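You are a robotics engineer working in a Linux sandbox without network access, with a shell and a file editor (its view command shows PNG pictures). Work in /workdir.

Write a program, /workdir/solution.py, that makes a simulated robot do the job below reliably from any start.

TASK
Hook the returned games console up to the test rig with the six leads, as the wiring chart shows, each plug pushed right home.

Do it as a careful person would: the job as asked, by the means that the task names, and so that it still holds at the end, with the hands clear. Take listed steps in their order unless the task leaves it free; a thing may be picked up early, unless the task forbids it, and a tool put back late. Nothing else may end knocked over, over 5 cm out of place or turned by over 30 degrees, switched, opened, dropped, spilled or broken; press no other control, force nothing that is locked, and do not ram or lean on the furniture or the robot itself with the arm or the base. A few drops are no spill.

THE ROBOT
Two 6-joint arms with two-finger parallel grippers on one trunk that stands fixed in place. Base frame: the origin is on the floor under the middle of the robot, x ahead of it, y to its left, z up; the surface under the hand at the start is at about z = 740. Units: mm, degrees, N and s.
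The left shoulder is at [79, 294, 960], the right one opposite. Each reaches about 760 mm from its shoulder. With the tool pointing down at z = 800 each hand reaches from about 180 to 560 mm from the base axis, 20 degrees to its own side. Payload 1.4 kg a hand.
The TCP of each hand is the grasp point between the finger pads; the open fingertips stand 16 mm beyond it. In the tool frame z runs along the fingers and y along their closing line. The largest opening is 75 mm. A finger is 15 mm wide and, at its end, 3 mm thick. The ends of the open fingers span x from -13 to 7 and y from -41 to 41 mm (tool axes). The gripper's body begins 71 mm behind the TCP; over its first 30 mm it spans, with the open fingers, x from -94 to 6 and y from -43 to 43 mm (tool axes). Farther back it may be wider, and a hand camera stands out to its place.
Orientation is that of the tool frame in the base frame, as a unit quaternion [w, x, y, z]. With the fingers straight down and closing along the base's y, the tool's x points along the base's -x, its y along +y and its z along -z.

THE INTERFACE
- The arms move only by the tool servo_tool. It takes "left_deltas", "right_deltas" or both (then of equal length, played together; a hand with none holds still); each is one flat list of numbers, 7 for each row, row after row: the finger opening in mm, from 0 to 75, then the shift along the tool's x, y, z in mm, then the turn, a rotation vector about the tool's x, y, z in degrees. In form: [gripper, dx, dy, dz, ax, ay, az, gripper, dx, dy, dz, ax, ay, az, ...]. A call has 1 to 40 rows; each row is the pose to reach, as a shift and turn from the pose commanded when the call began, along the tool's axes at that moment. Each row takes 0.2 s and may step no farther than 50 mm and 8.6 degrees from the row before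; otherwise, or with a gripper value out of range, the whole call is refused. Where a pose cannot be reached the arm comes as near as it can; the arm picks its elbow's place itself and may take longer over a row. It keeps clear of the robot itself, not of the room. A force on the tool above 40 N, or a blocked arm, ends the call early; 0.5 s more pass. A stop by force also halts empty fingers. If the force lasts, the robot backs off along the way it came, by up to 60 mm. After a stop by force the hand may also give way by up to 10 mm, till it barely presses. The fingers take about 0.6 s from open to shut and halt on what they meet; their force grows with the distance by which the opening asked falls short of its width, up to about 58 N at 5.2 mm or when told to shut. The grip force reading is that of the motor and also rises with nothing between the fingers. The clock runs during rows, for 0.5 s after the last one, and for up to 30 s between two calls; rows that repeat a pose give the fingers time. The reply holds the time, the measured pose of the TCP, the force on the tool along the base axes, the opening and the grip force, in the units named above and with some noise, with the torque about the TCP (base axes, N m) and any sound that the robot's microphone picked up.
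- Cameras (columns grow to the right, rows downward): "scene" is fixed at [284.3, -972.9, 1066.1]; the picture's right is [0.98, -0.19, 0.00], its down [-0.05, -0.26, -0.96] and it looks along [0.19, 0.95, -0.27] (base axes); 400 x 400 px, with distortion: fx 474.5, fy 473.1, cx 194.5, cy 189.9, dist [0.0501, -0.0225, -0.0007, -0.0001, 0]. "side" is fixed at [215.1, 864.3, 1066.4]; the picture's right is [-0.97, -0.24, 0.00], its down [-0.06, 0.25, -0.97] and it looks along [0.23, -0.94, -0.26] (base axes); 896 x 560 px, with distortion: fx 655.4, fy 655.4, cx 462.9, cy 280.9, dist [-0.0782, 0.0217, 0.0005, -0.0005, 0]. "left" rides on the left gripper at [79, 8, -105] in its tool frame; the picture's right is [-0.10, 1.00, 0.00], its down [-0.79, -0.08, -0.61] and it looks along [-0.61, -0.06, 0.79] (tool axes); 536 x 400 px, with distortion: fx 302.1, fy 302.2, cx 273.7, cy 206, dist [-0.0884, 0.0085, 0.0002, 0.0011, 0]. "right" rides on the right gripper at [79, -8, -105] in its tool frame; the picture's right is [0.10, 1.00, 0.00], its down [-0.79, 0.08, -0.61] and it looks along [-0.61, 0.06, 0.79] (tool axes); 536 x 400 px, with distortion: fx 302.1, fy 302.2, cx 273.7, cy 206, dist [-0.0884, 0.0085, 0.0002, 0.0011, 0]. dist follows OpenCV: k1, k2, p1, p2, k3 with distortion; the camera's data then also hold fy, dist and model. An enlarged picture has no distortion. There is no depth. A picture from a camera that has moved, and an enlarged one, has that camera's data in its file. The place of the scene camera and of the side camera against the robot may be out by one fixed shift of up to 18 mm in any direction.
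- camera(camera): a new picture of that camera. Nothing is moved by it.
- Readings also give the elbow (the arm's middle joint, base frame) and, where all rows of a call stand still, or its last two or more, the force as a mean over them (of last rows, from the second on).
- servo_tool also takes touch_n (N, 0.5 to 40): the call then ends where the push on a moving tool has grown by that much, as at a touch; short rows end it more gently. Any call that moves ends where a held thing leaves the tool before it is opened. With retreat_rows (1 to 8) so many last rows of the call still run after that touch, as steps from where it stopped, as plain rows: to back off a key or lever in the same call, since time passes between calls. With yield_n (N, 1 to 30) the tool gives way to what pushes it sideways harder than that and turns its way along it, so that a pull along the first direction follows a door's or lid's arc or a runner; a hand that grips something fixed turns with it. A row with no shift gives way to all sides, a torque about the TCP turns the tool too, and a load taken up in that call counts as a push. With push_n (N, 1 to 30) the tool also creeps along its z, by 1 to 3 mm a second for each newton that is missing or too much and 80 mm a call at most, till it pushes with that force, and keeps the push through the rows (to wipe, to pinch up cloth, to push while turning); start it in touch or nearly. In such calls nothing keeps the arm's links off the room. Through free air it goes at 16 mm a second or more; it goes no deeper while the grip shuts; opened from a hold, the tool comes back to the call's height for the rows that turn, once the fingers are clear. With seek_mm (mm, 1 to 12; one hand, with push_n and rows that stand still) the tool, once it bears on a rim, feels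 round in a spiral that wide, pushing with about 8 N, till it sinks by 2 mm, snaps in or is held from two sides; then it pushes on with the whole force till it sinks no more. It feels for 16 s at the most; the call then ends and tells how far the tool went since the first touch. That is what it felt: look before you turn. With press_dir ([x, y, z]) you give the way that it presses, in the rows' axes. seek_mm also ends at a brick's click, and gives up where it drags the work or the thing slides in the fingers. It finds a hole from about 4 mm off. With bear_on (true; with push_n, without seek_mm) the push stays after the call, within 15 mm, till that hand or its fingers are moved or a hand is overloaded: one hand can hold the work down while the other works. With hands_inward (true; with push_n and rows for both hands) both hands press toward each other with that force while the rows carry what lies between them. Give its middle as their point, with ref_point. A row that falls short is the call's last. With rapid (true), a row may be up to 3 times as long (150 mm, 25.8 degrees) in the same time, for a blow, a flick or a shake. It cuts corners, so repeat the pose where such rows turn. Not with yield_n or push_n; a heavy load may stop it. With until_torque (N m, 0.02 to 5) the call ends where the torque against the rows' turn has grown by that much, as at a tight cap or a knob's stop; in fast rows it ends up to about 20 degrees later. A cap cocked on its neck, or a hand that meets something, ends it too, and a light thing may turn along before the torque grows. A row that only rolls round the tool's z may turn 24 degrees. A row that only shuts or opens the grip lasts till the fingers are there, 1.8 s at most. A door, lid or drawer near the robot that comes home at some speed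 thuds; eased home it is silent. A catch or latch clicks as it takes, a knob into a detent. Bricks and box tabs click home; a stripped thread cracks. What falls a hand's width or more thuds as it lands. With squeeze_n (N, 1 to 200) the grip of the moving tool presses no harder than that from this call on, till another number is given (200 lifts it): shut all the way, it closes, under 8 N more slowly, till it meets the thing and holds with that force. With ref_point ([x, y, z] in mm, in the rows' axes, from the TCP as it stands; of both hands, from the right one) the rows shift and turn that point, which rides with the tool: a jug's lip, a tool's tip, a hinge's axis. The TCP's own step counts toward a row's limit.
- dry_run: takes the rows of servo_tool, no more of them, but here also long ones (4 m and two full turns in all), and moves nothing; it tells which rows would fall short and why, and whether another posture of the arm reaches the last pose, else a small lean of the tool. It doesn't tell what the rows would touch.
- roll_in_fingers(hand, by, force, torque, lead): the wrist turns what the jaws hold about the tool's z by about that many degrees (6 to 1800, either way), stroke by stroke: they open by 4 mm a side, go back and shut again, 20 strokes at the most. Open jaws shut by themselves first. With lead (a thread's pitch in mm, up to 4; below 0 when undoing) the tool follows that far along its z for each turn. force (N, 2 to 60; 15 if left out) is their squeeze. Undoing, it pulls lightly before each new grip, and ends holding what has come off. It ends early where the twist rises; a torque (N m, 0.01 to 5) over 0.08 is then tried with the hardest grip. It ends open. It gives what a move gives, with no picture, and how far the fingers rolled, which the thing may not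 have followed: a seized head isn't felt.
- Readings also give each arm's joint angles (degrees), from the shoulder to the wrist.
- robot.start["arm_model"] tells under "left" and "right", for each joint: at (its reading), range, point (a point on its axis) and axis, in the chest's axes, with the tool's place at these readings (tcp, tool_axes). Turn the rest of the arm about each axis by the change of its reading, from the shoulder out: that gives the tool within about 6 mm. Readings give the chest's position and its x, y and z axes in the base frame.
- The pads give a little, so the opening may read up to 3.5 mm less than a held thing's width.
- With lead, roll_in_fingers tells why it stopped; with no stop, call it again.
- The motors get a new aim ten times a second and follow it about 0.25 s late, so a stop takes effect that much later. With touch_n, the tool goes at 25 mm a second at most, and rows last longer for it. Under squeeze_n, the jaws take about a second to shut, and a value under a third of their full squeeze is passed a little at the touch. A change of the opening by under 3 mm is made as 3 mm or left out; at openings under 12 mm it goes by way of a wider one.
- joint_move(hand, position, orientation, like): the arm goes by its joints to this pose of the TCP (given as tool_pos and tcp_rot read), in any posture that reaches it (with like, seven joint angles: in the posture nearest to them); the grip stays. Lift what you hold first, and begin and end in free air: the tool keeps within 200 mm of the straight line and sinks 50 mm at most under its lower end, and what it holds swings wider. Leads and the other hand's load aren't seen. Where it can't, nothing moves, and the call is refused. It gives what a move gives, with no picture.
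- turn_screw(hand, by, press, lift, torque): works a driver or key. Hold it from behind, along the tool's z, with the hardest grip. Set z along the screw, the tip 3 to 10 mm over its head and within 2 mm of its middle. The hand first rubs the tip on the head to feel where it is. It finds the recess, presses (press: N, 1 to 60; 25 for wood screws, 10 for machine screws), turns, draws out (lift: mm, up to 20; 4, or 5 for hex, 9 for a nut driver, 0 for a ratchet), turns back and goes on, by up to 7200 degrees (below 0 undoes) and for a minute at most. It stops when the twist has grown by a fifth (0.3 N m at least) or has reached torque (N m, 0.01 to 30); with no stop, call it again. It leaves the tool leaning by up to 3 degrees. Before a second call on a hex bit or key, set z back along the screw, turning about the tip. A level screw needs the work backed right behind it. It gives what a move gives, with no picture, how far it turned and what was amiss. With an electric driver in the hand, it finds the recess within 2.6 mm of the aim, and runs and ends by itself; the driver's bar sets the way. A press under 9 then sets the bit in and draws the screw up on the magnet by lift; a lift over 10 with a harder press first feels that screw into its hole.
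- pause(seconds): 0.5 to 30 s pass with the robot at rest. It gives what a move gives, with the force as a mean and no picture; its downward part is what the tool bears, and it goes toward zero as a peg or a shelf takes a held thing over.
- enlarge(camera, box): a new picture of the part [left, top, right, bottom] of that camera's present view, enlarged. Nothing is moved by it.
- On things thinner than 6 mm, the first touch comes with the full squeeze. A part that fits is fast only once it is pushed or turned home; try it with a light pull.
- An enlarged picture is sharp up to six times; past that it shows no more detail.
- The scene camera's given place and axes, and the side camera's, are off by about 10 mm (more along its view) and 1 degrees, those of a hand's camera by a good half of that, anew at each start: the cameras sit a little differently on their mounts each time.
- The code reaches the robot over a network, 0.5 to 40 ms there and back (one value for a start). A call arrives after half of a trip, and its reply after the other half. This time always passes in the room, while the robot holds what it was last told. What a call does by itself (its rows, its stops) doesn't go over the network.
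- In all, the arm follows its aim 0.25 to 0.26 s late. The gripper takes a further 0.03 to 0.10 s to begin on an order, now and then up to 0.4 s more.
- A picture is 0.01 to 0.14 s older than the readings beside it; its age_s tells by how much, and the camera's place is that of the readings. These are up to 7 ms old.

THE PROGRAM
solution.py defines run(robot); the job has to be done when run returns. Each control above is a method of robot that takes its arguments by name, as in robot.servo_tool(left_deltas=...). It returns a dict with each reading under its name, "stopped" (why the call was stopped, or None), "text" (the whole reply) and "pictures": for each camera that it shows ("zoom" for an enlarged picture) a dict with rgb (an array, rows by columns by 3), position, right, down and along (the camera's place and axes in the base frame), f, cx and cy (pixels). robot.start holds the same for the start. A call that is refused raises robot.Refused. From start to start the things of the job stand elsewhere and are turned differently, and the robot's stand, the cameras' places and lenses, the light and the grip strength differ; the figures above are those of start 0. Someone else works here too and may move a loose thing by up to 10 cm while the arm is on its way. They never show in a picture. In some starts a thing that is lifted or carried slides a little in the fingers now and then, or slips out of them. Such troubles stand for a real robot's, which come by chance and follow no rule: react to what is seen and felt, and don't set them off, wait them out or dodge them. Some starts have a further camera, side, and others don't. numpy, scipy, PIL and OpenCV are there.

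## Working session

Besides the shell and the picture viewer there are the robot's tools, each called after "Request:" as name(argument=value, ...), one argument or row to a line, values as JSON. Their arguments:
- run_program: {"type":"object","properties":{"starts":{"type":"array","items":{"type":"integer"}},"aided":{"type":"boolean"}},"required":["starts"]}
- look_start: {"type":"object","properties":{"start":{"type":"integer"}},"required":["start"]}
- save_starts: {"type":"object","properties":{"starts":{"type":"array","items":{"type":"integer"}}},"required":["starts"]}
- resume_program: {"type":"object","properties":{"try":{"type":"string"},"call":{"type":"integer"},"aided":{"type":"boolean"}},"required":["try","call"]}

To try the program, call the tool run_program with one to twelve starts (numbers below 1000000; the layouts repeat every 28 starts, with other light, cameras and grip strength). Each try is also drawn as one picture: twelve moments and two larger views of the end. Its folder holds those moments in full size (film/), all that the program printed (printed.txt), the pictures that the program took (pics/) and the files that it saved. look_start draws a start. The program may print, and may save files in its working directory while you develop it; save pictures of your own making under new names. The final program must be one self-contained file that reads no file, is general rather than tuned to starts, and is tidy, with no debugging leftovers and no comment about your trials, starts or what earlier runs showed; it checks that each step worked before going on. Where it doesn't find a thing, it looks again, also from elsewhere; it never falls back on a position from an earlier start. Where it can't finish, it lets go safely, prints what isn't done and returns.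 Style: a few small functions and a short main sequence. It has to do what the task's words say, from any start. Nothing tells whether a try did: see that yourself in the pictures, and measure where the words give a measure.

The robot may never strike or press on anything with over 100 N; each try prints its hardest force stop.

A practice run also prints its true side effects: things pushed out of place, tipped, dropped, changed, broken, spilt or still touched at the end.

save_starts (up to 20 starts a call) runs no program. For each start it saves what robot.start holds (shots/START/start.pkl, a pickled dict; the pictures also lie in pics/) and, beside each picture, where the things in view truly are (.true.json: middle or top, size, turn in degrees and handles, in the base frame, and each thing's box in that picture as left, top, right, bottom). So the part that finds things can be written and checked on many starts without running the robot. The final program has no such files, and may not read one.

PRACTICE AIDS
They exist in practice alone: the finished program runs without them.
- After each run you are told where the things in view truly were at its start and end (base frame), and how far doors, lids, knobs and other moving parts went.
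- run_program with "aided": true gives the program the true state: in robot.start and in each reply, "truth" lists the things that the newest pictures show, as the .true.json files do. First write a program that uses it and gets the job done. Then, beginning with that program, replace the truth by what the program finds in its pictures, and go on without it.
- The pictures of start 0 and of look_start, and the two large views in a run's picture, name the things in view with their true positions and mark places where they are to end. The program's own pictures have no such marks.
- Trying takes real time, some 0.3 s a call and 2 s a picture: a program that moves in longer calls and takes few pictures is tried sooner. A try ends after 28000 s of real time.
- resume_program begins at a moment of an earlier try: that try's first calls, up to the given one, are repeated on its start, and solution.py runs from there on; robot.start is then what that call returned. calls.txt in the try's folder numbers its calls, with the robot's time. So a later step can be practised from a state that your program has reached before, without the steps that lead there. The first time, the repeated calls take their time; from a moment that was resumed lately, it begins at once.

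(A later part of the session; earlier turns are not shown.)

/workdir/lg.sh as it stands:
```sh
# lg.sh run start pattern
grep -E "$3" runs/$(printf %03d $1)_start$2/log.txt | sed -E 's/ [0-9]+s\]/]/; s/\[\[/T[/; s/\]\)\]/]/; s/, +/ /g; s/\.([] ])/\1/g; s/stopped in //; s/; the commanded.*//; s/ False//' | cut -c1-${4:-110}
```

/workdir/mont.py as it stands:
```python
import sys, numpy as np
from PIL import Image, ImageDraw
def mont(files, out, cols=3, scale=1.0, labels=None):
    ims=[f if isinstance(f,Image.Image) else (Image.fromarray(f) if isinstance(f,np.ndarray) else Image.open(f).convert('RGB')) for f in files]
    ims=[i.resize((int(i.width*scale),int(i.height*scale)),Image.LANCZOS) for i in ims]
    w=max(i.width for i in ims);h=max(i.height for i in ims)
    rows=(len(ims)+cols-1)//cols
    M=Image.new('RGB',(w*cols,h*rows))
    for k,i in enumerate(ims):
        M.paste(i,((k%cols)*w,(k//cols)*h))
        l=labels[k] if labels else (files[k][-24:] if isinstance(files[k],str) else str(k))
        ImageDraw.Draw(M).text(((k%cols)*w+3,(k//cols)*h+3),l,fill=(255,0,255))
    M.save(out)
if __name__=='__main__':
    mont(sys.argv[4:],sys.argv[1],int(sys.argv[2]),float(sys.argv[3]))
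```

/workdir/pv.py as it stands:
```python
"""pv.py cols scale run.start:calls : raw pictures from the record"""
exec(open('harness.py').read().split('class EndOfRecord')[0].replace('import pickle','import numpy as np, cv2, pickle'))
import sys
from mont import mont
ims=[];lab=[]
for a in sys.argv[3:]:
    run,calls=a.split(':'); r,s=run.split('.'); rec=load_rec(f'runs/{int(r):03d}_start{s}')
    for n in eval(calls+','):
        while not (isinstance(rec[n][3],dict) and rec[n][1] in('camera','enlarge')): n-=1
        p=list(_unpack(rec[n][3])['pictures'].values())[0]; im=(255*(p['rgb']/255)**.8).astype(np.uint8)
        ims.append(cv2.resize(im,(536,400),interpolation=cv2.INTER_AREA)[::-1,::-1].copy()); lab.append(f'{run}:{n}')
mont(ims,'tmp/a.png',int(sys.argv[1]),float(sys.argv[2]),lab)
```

View /workdir/tmp/a.png

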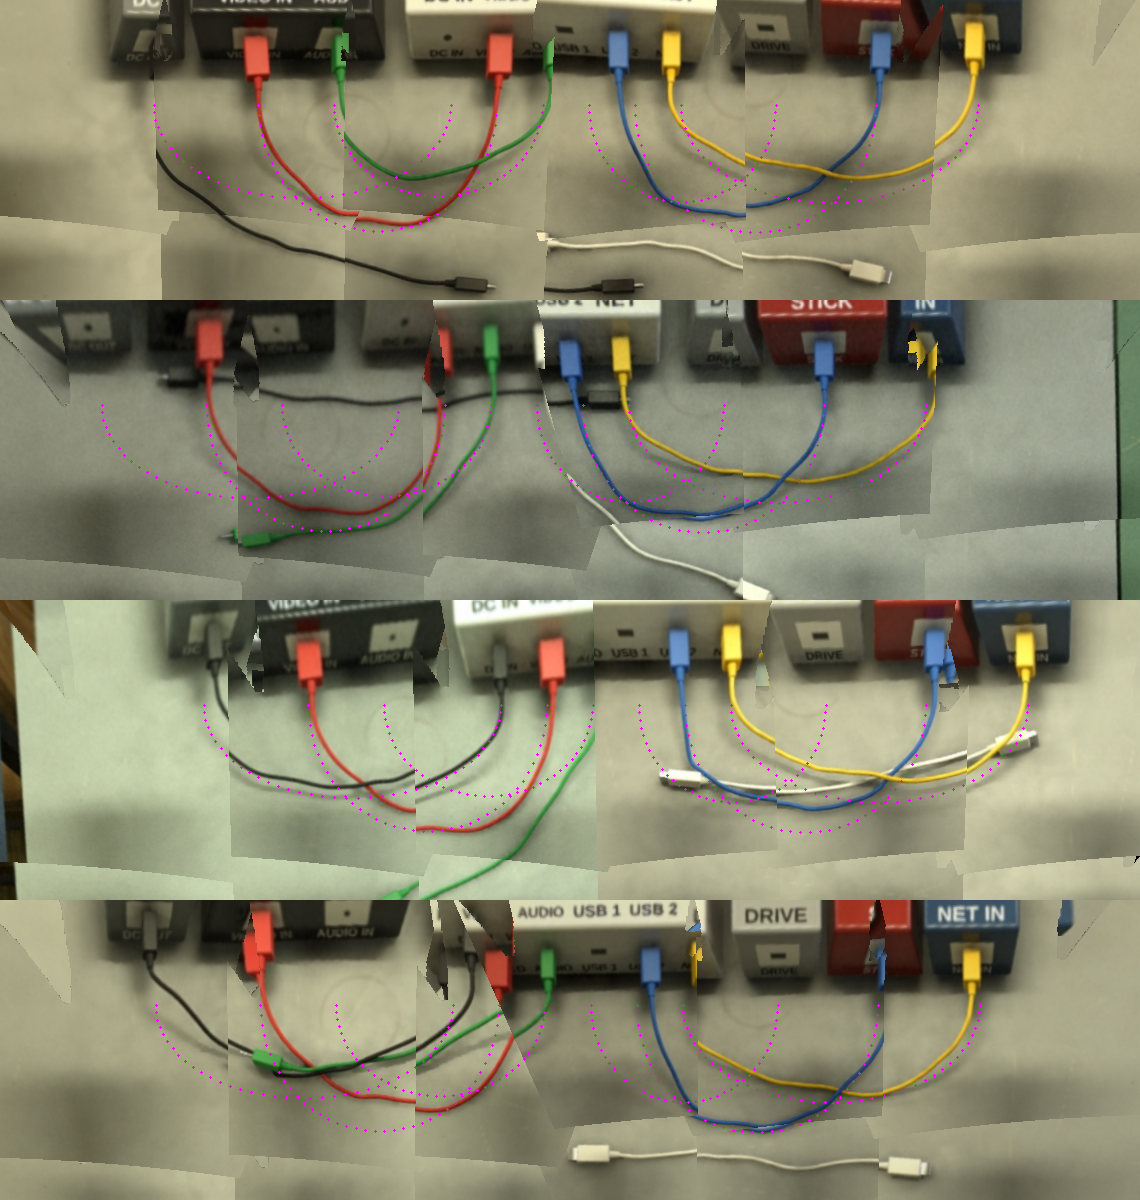

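```bash
cd /workdir; sed -i "2s/.*/import numpy as np, cv2\nexec(open('harness.py').read().split('class EndOfRecord')[0])/" pv.py; python3 pv.py 3 0.75 29.67:52,53,1305,1335,1336,1544
```

```text
(no output)
```

View /workdir/tmp/a.png

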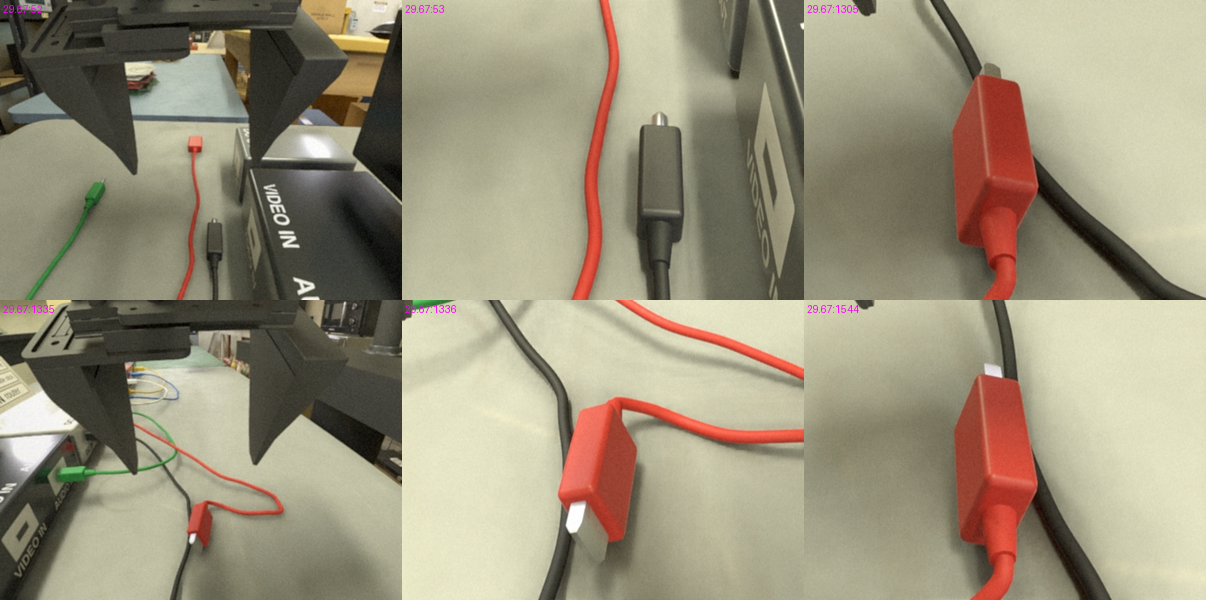

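```bash
cd /workdir; sh lg.sh 29 69 '^\[(141[0-9]|142[0-6]|144[4-9]|145[0-9]|146[0-3]|148[2-9]|149[0-9]|15[0-5][0-9]|157[0-5]) ' 120 | grep -vE "hold -4|line|face| at "; python3 pv.py 4 0.56 29.69:1416,1417,1449,1451,1463,1487,1496,1504,1552,1595,1596,1656
```

```text
[1417] white [(1.0 403 5 109) (0.29 451 -91 -175) (0.28 495 -271 150)]
[1417] try white [403.8 5.5] 110.0
[1420] plug [404.8 0.4 754.3] 113.76 [-8 0.3 9.3 -9.7 3.3 -1 ] 0.39
[1420] FAILED find_plug no plug is seen there
[1420] try white [451.5 -91.6] -175.0
[1420] hold 12 (0 180 25) 18.62
[1423] plug [464.5 -80.2 743.4] -168.16 [10.6 -11.2 -1.6 0.8 -0.5 6.8] 0.27
[1423] FAILED find_plug no plug is seen there
[1423] try white [495.1 -271.7] 150.0
[1423] hold 12 (9 180 35) -18.16
[1426] plug [504.1 -271.3 745.8] 150.89 [-7.5 -4.8 0.8 1.1 -0.6 0.9] 0.16
[1426] FAILED find_plug no plug is seen there
[1426] FAILED connect no loose plug is to be seen
[1444] white [(1.62 399 5 115) (0.16 527 172 -165)]
[1444] try white [399.3 5.4] 115.0
[1447] plug [404.5 3.8 751.1] 112.97 [-4.1 -1.2 6.1 -10.5 5.6 -1.5] 0.65
[1447] tail 0.93 1
[1449] plug [404.5 2.8 750.8] 112.2 [-0.8 0.5 -0.3 -3.5 2.8 -0.2] 0.67
[1449] == white USB 1 [404.5 2.8] 112.2
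[1449] plan USB 1 25 0
[1451] plug [400.7 6.1 749.3] 112.33 [4.6 2.4 -0.2 -3 1.4 0.5] 0.72
[1452] down -7 [0.5 -1 0.1] room 79.39
[1453] down 5 [1.2 -0.9 -1.8] room 79.39
[1454] width 1.5
[1454] CROWDED the plug isn't squarely between the fingers
[1459] plug [398.3 14.6 741.2] 106.07 [7.4 2.1 -3.8 2.6 -2.1 1.1] 0.51
[1459] tail 1.0 1
[1461] plug [400.3 11.1 747.3] 106.03 [-3.6 -0.7 6.3 0.2 1.3 -0.1] 0.45
[1461] hold 32 (0 0 25) 84.93
[1461] PULL white [407.5 -13.9] [382.5 -13.9] 34.49 55.34 -46.4 -48.54
[1463] plug [395.9 18.4 744.7] 104.98 [8.2 2.2 -2.7 0.3 -0.5 -1.1] 0.39
[1463] FAILED connect no plug is seen there
[1482] white [(0.62 402 2 105) (0.13 534 -180 130)]
[1482] try white [402.3 2.3] 105.0
[1485] plug [401.9 7.9 748 ] 106.83 [0.5 0.7 3 -3.6 3.4 -3.1] 0.53
[1485] tail 1.0 1
[1487] plug [400.1 12 744.3] 106.57 [4.6 0.7 -3.4 0.5 0.1 -0.3] 0.53
[1487] == white USB 1 [400.1 12 ] 106.57
[1487] plan USB 1 25 0
[1489] plug [397.2 16.5 743.9] 105.74 [5.1 1.5 -0 0 -0.1 -0.8] 0.52
[1490] down -7 [-2.6 0.1 -2.4] room 86.67
[1491] down 5 [-2.8 -0.3 3.5] room 86.67
[1492] width -0.1
[1497] held [-6.5 0.1 -2.3 1.6 0.7 -0 ] 0.4 w -0.1
[1504] TOUCH white [5.9 0.2 7.8] T[511 -21 792 10 84]
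[1505] held [-0 -0 -0.4 2.7 -0.3 -0 ] 0.33 w -0.3
[1514] held [0.1 -0 -0.5 2.7 -0.4 0 ] 0.44 w -0.5
[1514] PECK (0 0) [-0.3 -1.1 -1.1] T[511 -22 784 11 83]
[1533] held [0 -0.2 -0.1 0.6 1.8 0.1] 0.35 w -0.7
[1533] PECK (0 0) [-0.3 0.5 1.4] T[511 -20 786 14 83]
[1553] FAILED serve the plug has slipped
[1554] DONE [-3.2 -0.1 -1.8]
[1575] white []
[1575] FAILED connect no loose plug is to be seen
```

View /workdir/tmp/a.png

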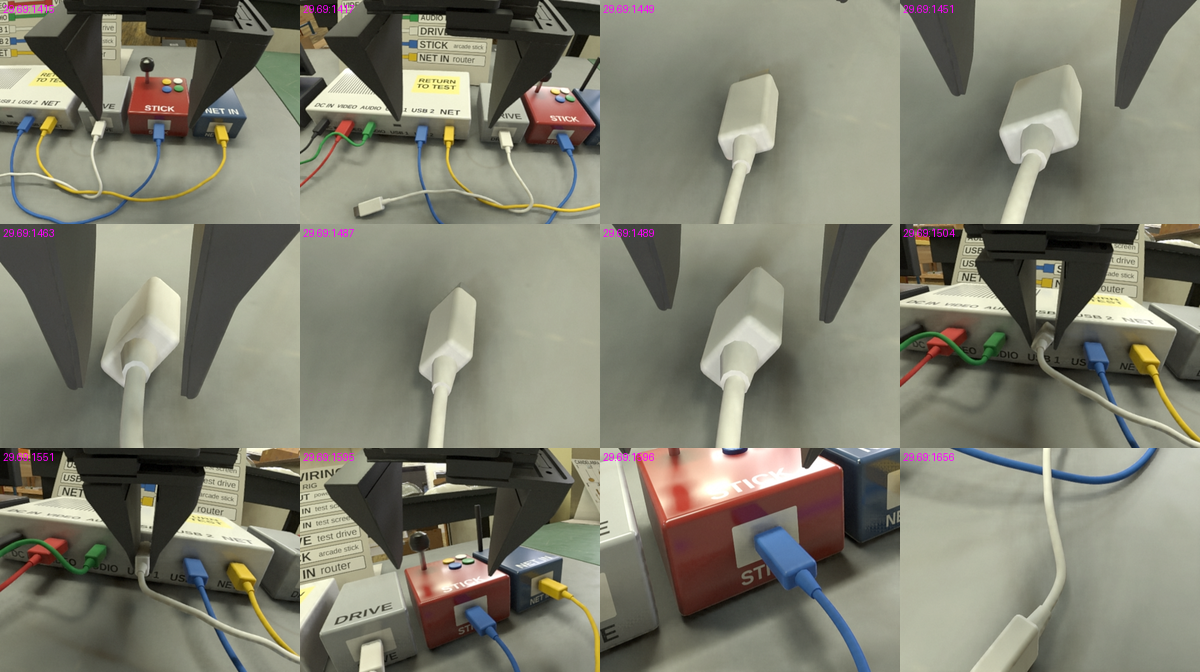

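```bash
cd /workdir; sh lg.sh 29 66 '^\[(25[5-9]|2[6-9][0-9]|30[0-9]) ' 110 | grep -vE "hold -4|line"; echo; sh lg.sh 29 69 '^\[(20[8-9]|2[1-6][0-9]) ' 110 | grep -vE "hold -4|line"; grep -h "red plug" /dev/null; sh lg.sh 29 69 'PUSH.*True' 110 | head -5;  sh lg.sh 29 66 'PUSH.*True' 110 | head -4
```

```text
[255] plug [456.4 30.1 751 ] -103.2 [2.6 -2.1 -1.3 0.8 -0.2 -0.3] 0.87
[255] == red VIDEO [456.4 30.1] -103.2
[255] plan VIDEO 25 0
[258] plug [450.1 29.7 750.5] -103.37 [1.9 -6 0.2 0.5 -0.6 -0.1] 0.9
[259] down -7 [-1.1 3.5 3.1] room 24.77
[260] down 5 [0.3 4.6 2.8] room 24.77
[261] width -1.0
[265] held [5.1 0 1.4 1 -0.9 -0 ] 1.0 w -1.0
[266] face [-1.1 1.4 2.2 -0 0 0.3] 17
[268] face [0.3 0.3 -0.8 0.2 -0.2 0 ] 17
[270] face [-0.2 0.5 -0.1 -0 -0.1 -0.1] 17
[270] at [-8.8 -0.2 5.9] T[501 76 780 0 89]
[272] face [1.7 1.5 0.9 0.3 -0.4 0.2] 16
[272] TOUCH red [0 -0.5 4.5] T[510 76 779 0 88]
[273] held [0.1 0 0.1 -0.2 -0.9 -0 ] 0.97 w -1.0
[278] face [-1.6 -1.6 -0.9 -0.2 0 -0.1] 19
[278] at [-4.3 1.3 1 ] T[505 78 775 0 89]
[281] face [-0.3 -0.2 0.2 0 0 0 ] 16
[281] at [-6.9 0.1 -0.7] T[503 76 774 0 88]
[283] face [0 0.1 -0.1 -0 0 -0 ] 16
[283] at [-5.1 -0.2 0.2] T[505 76 775 0 89]
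[285] face [4.3 4 2.2 0.4 -0.4 0.3] 17
[286] held [0 0 -0 -0.2 0.6 0 ] 0.97 w -1.0
[286] PECK (0 0) [0.8 -0.8 0.5] T[511 76 775 0 88]
[292] face [0 0 0 -0 0 0] 0
[292] at [-6 -0.2 0.4] T[507 80 776 0 89]
[294] face [0.1 0.1 -0.1 0.1 -0.2 -0 ] 17
[295] held [0.1 0 -0 -0.3 0 -0 ] 0.97 w -1.0
[295] PECK (0 0) [0.2 4 0.5] T[510 80 775 0 88]
[301] face [0 0 0 0 0 0] 0
[301] at [-5.9 -0.4 -1.3] T[508 80 774 0 90]
[303] face [0.2 -0.1 -0.1 -0 -0 -0 ] 19
[304] held [-0 -0 0 -0 -0 0] 1.0 w -1.0
[304] PECK (0 -1.2) [0.1 4.1 -0.7] T[510 80 774 0 88]
[309] face [0 -0 0 0 0 0] 0
[309] at [-4.8 -0.1 1.7] T[509 80 777 0 90]

[208] plug [485.2 56.3 742.3] -86.82 [1.8 2.1 1 -0.6 -0.4 -0 ] 0.99
[208] == red VIDEO [485.2 56.3] -86.82
[208] plan VIDEO 25 0
[210] plug [487.6 54.3 742.6] -86.79 [2.1 2.3 0.4 -0 -0.3 0 ] 1.0
[211] down -7 [0.6 1.4 0.9] room 9.37
[212] down 5 [-0.2 0.7 1.4] room 9.37
[213] width -1.0
[217] held [-1.3 -0.1 2 1 1.1 0 ] 0.79 w -1.0
[218] face [-0.2 2.2 -0.2 -0 -0.1 0.1] 22
[220] face [-0.2 -1.6 -0.9 -0.1 -0.3 -0.1] 25
[224] face [-0.2 -1.1 -0.2 0 -0 0.1] 21
[224] at [-9.4 1.6 5.8] T[500 76 779 -3 90]
[228] face [0.5 0.8 0.2 -0 -0 0 ] 22
[228] at [-10 -0.5 5.9] T[499 75 779 -3 90]
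[230] face [0.5 -0 0.5 -0 0.1 0.1] 20
[230] TOUCH red [-1.1 0.5 3.3] T[507 76 776 -4 86]
[231] held [-0.3 -0.1 -1.7 -0.2 2.7 0.1] 0.82 w -1.0
[237] face [-0.7 -0.5 -2 0 0 -0.3] 22
[237] at [-3.6 1.6 3.9] T[505 77 776 -3 90]
[239] face [-0.4 0 0.6 -0 -0.1 0.1] 23
[239] at [-4.8 0.3 -0.5] T[503 76 772 -3 90]
[241] face [3.5 0.3 1.2 -0.2 -0.4 0.5] 22
[242] held [-0.3 -0.1 1.3 -0.4 -2 0.1] 0.89 w -1.0
[242] PECK (0 0) [0.8 0.5 1.2] T[509 76 773 -4 92]
[248] face [-3.1 -0.6 -0.9 0.2 0.1 -0.5] 21
[248] at [-2.9 0.9 1.9] T[505 76 774 -3 91]
[253] face [-0.2 0.2 -0.2 -0 0.1 -0 ] 23
[253] at [-4.6 -1.2 0.6] T[504 74 773 -3 91]
[258] face [0.1 0.1 0.1 -0 0.1 -0 ] 22
[258] at [-5.5 0.5 -1.1] T[503 77 771 -4 91]
[260] face [-0.3 0.1 0.2 0.1 0 0.1] 22
[260] at [-6.9 0 -0.8] T[501 76 772 -3 90]
[262] face [3.5 0.2 1 -0.2 -0.2 0.4] 22
[263] held [-0.2 -0.1 0.2 -0.3 -2.9 0.1] 0.81 w -1.0
[263] PECK (0 0) [1 0.5 1.8] T[509 76 774 -4 90]
[269] face [-4.4 -0.9 -0.7 0.1 0.3 -0.5] 20
[269] at [0.7 0.7 1.8] T[509 76 775 -3 88]
[118] PUSH 21 [13.5 0.7 0.5] True T[518 29 774 -3 91]
[175] PUSH 15 [13.1 1.1 0.7] True T[523 238 774 -1 90]
[405] PUSH 15 [8.7 0.1 0.8] True T[517 312 774 0 90]
[748] PUSH 15 [8.7 0.8 0.4] True T[515 76 774 -4 90]
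[804] PUSH 15 [7.8 0.2 1 ] True T[518 417 775 0 87]
[165] PUSH 21 [14 0.2 0.4] True T[524 30 774 0 89]
[221] PUSH 15 [13.3 0.5 0.6] True T[522 237 774 0 90]
[531] PUSH 15 [8.1 0.4 0.4] True T[517 312 774 0 91]
[590] PUSH 15 [8.6 0.1 0.4] True T[519 76 774 0 89]
```

```bash
cd /workdir; cat > t41.py <<'E'
import re,glob,sys,numpy as np,collections
num=lambda s:[float(x) for x in re.findall(r'-?\d+\.?\d*(?:e-?\d+)?',s)]
out=collections.defaultdict(list)
for d in sorted(sum((glob.glob('runs/%s_start*'%r) for r in sys.argv[1:]),[])):
    pend=collections.defaultdict(list); lab=None; held=None
    L=[l.split('] ',1)[1] for l in open(d+'/log.txt')]
    for i,t in enumerate(L):
        if t.startswith('== ') and t.split()[1] not in('room','again'): lab=t.split('[')[0][3:].strip()
        if t.startswith('held'): held=num(t)
        if t.startswith('PECK'):
            v=num(t); nxt=[x for x in L[i+1:i+8] if x.startswith(('PUSH','line','DONE'))][:1]
            pend[lab].append((v[2:5],v[5:10],bool(nxt) and not nxt[0].startswith('line'),held))
        if t.startswith('PUSH') and 'True' in t:
            v=num(t)
            for k,(w,T,pushed,h) in enumerate(pend.pop(lab,[])):
                if len(T)==5 and len(v)>8: out[lab].append((d[5:8]+'.'+d[-2:],pushed,w,np.subtract(T,v[4:9]),T[4]))
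for k,v in out.items():
    P=[r for r in v if r[1]]; F=[r for r in v if not r[1]]
    print(k,len(P),len(F),'| in: x',np.percentile([r[2][0] for r in P],[10,50,90]).round(1),'true',np.percentile([r[3][0] for r in P],[10,50,90]))
    print('    miss:',' '.join('%s(%.1f %.0f %.0f|%d %d %d p%d)'%(r[0][-2:],*r[2],*r[3][:3],r[4]-90) for r in F if abs(r[3][1])<=1 and abs(r[3][2])<=1)[:900])
E
python3 t41.py 028 029
```

```text
black DC IN 24 7 | in: x [3.3 4.4 5.1] true [-10.  -6.  -4.]
    miss: 69(4.2 0 -4|-7 0 -1 p0)
black DC OUT 30 19 | in: x [2.6 4.  5.1] true [-8. -5. -4.]
    miss: 30(2.7 -1 -4|-6 0 0 p-2) 67(0.8 -0 2|-8 -1 1 p-4) 67(-0.1 -0 -3|-9 -1 -1 p-2)
green AUDIO IN 22 8 | in: x [7.3 8.1 9.1] true [-6. -6. -5.]
    miss: 
green AUDIO 23 0 | in: x [7.5 8.3 8.9] true [-9.8 -6.  -5. ]
    miss: 
red VIDEO 31 29 | in: x [-0.9  2.9  4.3] true [-18.  -7.  -5.]
    miss: 39(1.5 -1 0|-6 -1 -1 p-1) 66(0.8 -1 0|-8 0 1 p-2) 69(0.8 0 1|-6 0 -1 p2) 69(1.0 0 2|-6 0 0 p0) 69(1.2 0 1|-6 0 0 p0) 69(0.7 1 1|-6 1 -1 p2) 69(0.1 -1 1|-9 -1 1 p-1) 69(1.2 -0 1|-7 0 0 p1) 69(1.4 -0 1|-7 0 0 p0) 69(1.2 0 1|-6 0 0 p0) 69(-1.9 0 0|-9 0 1 p-12)
white USB 1 21 9 | in: x [2.1 3.  3.6] true [-9. -6. -5.]
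    miss: 32(0.4 -0 -2|-8 0 -1 p-5) 37(0.0 -1 -2|-9 0 -1 p-6) 53(-0.8 -0 0|-9 0 0 p-5) 53(1.1 0 1|-6 1 0 p0) 53(1.1 0 2|-6 1 0 p0) 53(0.1 0 -1|-10 0 -1 p-3)
white DRIVE 23 30 | in: x [1.9 3.  4.4] true [-6. -5. -4.]
    miss: 53(1.5 0 3|-7 0 0 p0) 53(0.8 -0 2|-7 0 -1 p2) 53(1.0 -0 2|-7 0 0 p0) 53(0.6 0 1|-7 0 -1 p2) 53(0.7 -0 2|-7 0 -1 p2) 53(1.3 0 1|-7 0 0 p1) 53(0.7 -0 2|-7 0 -1 p2) 53(1.5 0 1|-7 0 0 p1) 53(0.2 -0 -2|-9 0 -1 p-3) 53(0.8 -0 2|-6 0 1 p-6) 53(1.0 1 2|-6 1 -1 p-2) 59(-1.1 1 -2|-9 1 -1 p-6) 73(0.5 1 1|-5 0 1 p2)
blue USB 2 22 6 | in: x [2.  2.8 4. ] true [-15.8  -6.   -5. ]
    miss: 66(1.6 1 1|-7 0 -1 p0) 66(1.5 1 1|-7 0 -1 p-1) 69(0.0 -1 -0|-18 1 1 p-2) 77(1.2 0 2|-6 0 -1 p1)
blue STICK 22 3 | in: x [2.7 3.7 5. ] true [-6. -5. -5.]
    miss: 41(0.0 0 -2|-9 0 -1 p-3)
red VIDEO IN 23 0 | in: x [2.7 3.4 4.4] true [-6. -6. -5.]
    miss: 
```

```bash
cd /workdir && wc -l src/* && cat src/a_head* src/b_view* src/c_face*
```

```text
   87 src/a_head.py
   56 src/b_view.py
   97 src/c_face.py
  114 src/d_plug.py
   45 src/d_spot.py
  199 src/e_hand.py
  100 src/f_find.py
  148 src/g_pick.py
  220 src/h_dock.py
  183 src/z_main.py
 1249 total
"""Wire the games console to the test rig with the six leads.

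Lengths are in mm, angles in degrees, poses are 4 x 4 matrices.  A plug's frame has its origin in the middle of the
body's front, x toward the tip and z up.  A socket's frame has its origin on the box's face, x into the box, z up.
"""
import itertools
from collections import namedtuple
from contextlib import suppress

import cv2
import numpy as np
from PIL import Image, ImageDraw, ImageFont
from scipy.spatial.transform import Rotation

Lead = namedtuple("Lead", "name hand body tip hole cable")
Socket = namedtuple("Socket", "face y lead label light_label")

# body: length, width, height; tip: its length; hole: width and height, or a diameter; cable: its length
BLACK = Lead("black", "left", (32, 13, 13), 10, (7.0,), 370)
RED = Lead("red", "left", (34, 21, 12), 9, (15.6, 6.1), 366)
GREEN = Lead("green", "left", (28, 12, 12), 14, (4.9,), 288)
WHITE = Lead("white", "right", (32, 17, 10), 9, (13.8, 6.2), 280)
BLUE = Lead("blue", "right", (32, 17, 10), 9, (13.8, 6.2), 370)
YELLOW = Lead("yellow", "right", (30, 15, 14), 14, (13.5, 9.6), 375)
LEADS = (BLACK, RED, GREEN, WHITE, BLUE, YELLOW)

# The wiring chart, with each socket's place along the console's face or along the row of the rig's boxes.
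SOCKETS = (
    Socket("console", 115, BLACK, "DC IN", False), Socket("rig", 412, BLACK, "DC OUT", True),
    Socket("console", 69, RED, "VIDEO", False), Socket("rig", 307.2, RED, "VIDEO IN", True),
    Socket("console", 23, GREEN, "AUDIO", False), Socket("rig", 232, GREEN, "AUDIO IN", True),
    Socket("console", -23, WHITE, "USB 1", False), Socket("rig", -210.2, WHITE, "DRIVE", False),
    Socket("console", -69, BLUE, "USB 2", False), Socket("rig", -310, BLUE, "STICK", True),
    Socket("console", -115, YELLOW, "NET", False), Socket("rig", -412, YELLOW, "NET IN", True),
)
LETTER_WIDTH = {" ": 3.26, "I": 3.26, "1": 6.55, "2": 6.55, "T": 7.2, "E": 7.85, "S": 7.85, "V": 7.85, "O": 9.15}
BENCH = 740
SOCKET_HEIGHT = 34


class Setback(Exception):
    """A step didn't work out."""


class Crowded(Setback):
    """A plug can't be gripped where it lies."""


def check(condition, trouble, kind=Setback):
    if not condition:
        raise kind(trouble)


# ---------------------------------------------------------------- geometry

def pose(shift=(0, 0, 0), turn=(0, 0, 0)):
    T = np.eye(4)
    T[:3, :3] = Rotation.from_rotvec(np.radians(turn)).as_matrix()
    T[:3, 3] = shift
    return T


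def offset(A, B):
    """The shift and turn that lead from pose A to pose B, in A's axes."""
    D = np.linalg.solve(A, B)
    return np.r_[D[:3, 3], np.degrees(Rotation.from_matrix(D[:3, :3]).as_rotvec())]


def moved(T, step):
    return T @ pose(step[:3], step[3:])


def apply(T, points):
    return np.asarray(points, float) @ T[:3, :3].T + T[:3, 3]


def unit(v):
    return v / (np.linalg.norm(v, axis=-1, keepdims=True) + 1e-12)


def heading(T):
    return np.degrees(np.arctan2(T[1, 0], T[0, 0]))


def grid(us, vs):
    return np.meshgrid(np.asarray(us, float), np.asarray(vs, float))


# ---------------------------------------------------------------- pictures

class View:
    """A picture with its camera, and a mask of what hides the scene in it."""

    def __init__(self, picture):
        self.rgb = cv2.GaussianBlur(picture["rgb"].astype(np.float32), (0, 0), 0.6)
        axes = Rotation.from_matrix(np.array([picture[k] for k in ("right", "down", "along")]).T)
        self.camera = pose(picture["position"], np.degrees(axes.as_rotvec()))
        self.focus = np.array([picture["f"], picture.get("fy", picture["f"])])
        self.centre = np.array([picture["cx"], picture["cy"]])
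        self.dist = np.asarray(picture.get("dist", np.zeros(5)), float)
        self.clear = np.ones(self.rgb.shape[:2], np.uint8)

    @property
    def eye(self):
        return self.camera[:3, 3]

    def pixel(self, points):
        d = (points - self.eye) @ self.camera[:3, :3]
        x, y = np.moveaxis(np.clip(d[..., :2] / np.maximum(d[..., 2:], 1), -1.8, 1.8), -1, 0)
        k1, k2, p1, p2, _ = self.dist
        r2 = x * x + y * y
        k = 1 + k1 * r2 + k2 * r2 * r2
        bent = [x * k + 2 * p1 * x * y + p2 * (r2 + 2 * x * x), y * k + 2 * p2 * x * y + p1 * (r2 + 2 * y * y)]
        return np.stack(bent, -1) * self.focus + self.centre

    def scale(self, point):
        """Pixels to the millimetre at that point."""
        return self.focus[0] / ((point - self.eye) @ self.camera[:3, 2])

    def sample(self, pixels):
        """The colours at these pixels, and whether each is a clear sight of the scene."""
        u, v = pixels[..., 0].astype(np.float32), pixels[..., 1].astype(np.float32)
        return (cv2.remap(self.rgb, u, v, cv2.INTER_LINEAR, borderMode=cv2.BORDER_REPLICATE),
                cv2.remap(self.clear, u, v, cv2.INTER_NEAREST) > 0)

    def hide(self, corners):
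        """Mask the convex solid with these corners."""
        cv2.fillConvexPoly(self.clear, cv2.convexHull(np.round(self.pixel(corners)).astype(np.int32)), 0)


def solve_pose(view, start, prior, spread, points, pixels, normals, noise):
    """The pose near the prior at which each model point lies on its pixel, as measured along its normal."""
    def misses(x):
        return ((view.pixel(apply(moved(prior, x), points)) - pixels) * normals).sum(1) / noise

    x = offset(prior, start)
    for width in (30, 10, 5, 3, 2, 2):
        r = misses(x)
        J = np.array([misses(x + 0.01 * e) - r for e in np.eye(6)]).T / 0.01
        weighted = J.T / (1 + (r / width) ** 2)
        x = x - np.linalg.solve(weighted @ J + np.diag(np.power(spread, -2.0)), weighted @ r + x / np.square(spread))
    return moved(prior, x), np.abs(misses(x))


# ---------------------------------------------------------------- the boxes' faces

def draw_socket(socket):
    """How a socket looks with its label and plate: 10 pixels to the mm, the hole at column 400 and row 300."""
    tile = np.full((700, 800), 190 if socket.face == "console" else 80 if socket.light_label else 150, np.uint8)
    if socket.face == "rig":
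        tile[300 - 124:300 + 125, 400 - 191:400 + 192] = 200
    half = np.round(np.array(socket.lead.hole) * 5).astype(int)
    if len(half) == 1:
        cv2.circle(tile, (400, 300), int(half[0]), 60, -1)
    else:
        tile[300 - half[1]:301 + half[1], 400 - half[0]:401 + half[0]] = 60
    ink = Image.new("L", tile.shape[::-1])
    widths = [10 * LETTER_WIDTH.get(letter, 8.5) for letter in socket.label]
    for letter, left, width in zip(socket.label, 397 - sum(widths) / 2 + np.cumsum([0] + widths), widths):
        ImageDraw.Draw(ink).text((left + width / 2, 541), letter, 255, ImageFont.load_default(110), "ms", stroke_width=3)
    return np.float32(tile + np.asarray(ink) / 255 * ((200.0 if socket.light_label else 50.0) - tile))


TILES = {socket: draw_socket(socket) for socket in SOCKETS}


def marks(socket):
    """Patches by which a socket is known, as (y, z, half width, half height) from its hole."""
    half = sum(LETTER_WIDTH.get(letter, 8.5) for letter in socket.label) / 2
    found = [(0, 0, socket.lead.hole[0] / 2 + 3, socket.lead.hole[-1] / 2 + 3)]
    found += [(y, -20, 7, 6) for y in np.linspace(4 - half, half - 4, int(half / 4.2) + 1)]
    if socket.face == "rig":
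        found += [(17 * i, 10 * k, 6, 5) for i in (-1, 1) for k in (-1, 1)]
    return found


def masked_match(image, seen, patch):
    """The correlation of a patch with the seen part of an image at each shift."""
    def slide(a, b):
        return cv2.matchTemplate(a, b, cv2.TM_CCORR)

    m = seen.astype(np.float32)
    image, patch, ones = (image - image.mean()) * m, patch - patch.mean(), np.ones_like(patch)
    n = slide(m, ones) + 1e-3
    a, b = slide(image, ones), slide(m, patch)
    image_spread = np.maximum(slide(image * image, ones) - a * a / n, 0) + 2 * n
    patch_spread = np.maximum(slide(m, patch * patch) - b * b / n, 1e-3)
    enough = (n > 0.55 * patch.size) & (patch_spread > 0.55 * (patch * patch).sum())
    return np.where(enough, (slide(image, patch) - a * b / n) / np.sqrt(image_spread * patch_spread), -1)


def match_mark(view, frame, socket, mark, reach, step):
    """How far from its supposed place on the face a socket's mark is seen, and how like it is, or None."""
    def ticks(middle, half):
        return middle - step * np.arange(-round(half / step), round(half / step) + 1)

    y, z, wide, high = mark
    ys, zs = grid(ticks(y, wide + reach), ticks(z, high + reach))
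    colours, seen = view.sample(view.pixel(apply(frame, np.stack([0 * ys, ys, zs], -1))))
    if seen.sum() * step ** 2 < 2 * wide * high:
        return None
    us, vs = grid(400 - 10 * ticks(y, wide), 300 - 10 * ticks(z, high))
    blur = 10 * max(0.9 / view.scale(frame[:3, 3]), 0.6 * step)
    patch = cv2.remap(cv2.GaussianBlur(TILES[socket], (0, 0), min(blur, 15)), np.float32(us), np.float32(vs), 1)
    score = masked_match(cv2.GaussianBlur(colours[..., 1], (0, 0), 0.5), seen, patch)
    row, col = np.unravel_index(score.argmax(), score.shape)
    near = score[row - 1:row + 2, col - 1:col + 2]
    if score[row, col] < 0.62 or near.shape != (3, 3) or near.min() < 0:
        return None
    peak = [0.5 * (a - c) / (a - 2 * b + c - 1e-9) for a, b, c in (near[1], near[:, 1])]
    return *(step * (np.array(score.shape[::-1]) // 2 - (col, row) - peak)), score[row, col]


def agreeing(matches, slack):
    """The best set of matches that one shift, with a slight turn and scale, explains."""
    own = matches[:, 0] + 1j * matches[:, 1]
    seen = own + matches[:, 2] + 1j * matches[:, 3]
    apart, seen_apart = own - own[:, None], seen - seen[:, None]
    stretch = (seen_apart + 1e-6) / (apart + 1e-6)
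    fits = abs(stretch[..., None] * apart[:, None] - seen_apart[:, None]) < slack + 0.02 * abs(apart[:, None])
    fits = (fits & (abs(stretch - 1) < 0.08 * slack)[..., None]).reshape(-1, len(own))
    return matches[fits[(fits @ (matches[:, 4] - 0.5)).argmax()]]


def fit_socket(view, socket, prior, spread, reach):
    """A socket's pose within reach of the prior, by all the marks on its face, and how many of them agree."""
    frame = prior
    for reach, step in ((reach, 0.6), (min(reach, 6), 0.5), (2, 0.3)):
        found = [(other.y - socket.y + mark[0], mark[1], *match)
                 for other in SOCKETS if other.face == socket.face for mark in marks(other)
                 if (match := match_mark(view, frame @ pose((0, other.y - socket.y, 0)), other, mark, reach, step))]
        if len(found) < 2:
            return prior, 0
        used = agreeing(np.array(found), 3 * step)
        own = np.c_[-0.5 * (used[:, 1] == 0), used[:, :2]]
        pixels = view.pixel(apply(frame, np.c_[np.zeros(len(used)), used[:, :2] + used[:, 2:4]]))
        noise = view.scale(apply(frame, own.mean(0))) * step * np.where(used[:, 1] == -20, 1.1, 0.35)
        frame, misses = solve_pose(view, frame, prior, spread, own.repeat(2, 0), pixels.repeat(2, 0),
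                                   np.tile(np.eye(2), (len(used), 1)), noise.repeat(2))
    return frame, (misses.reshape(-1, 2).max(1) < 3).sum()
```

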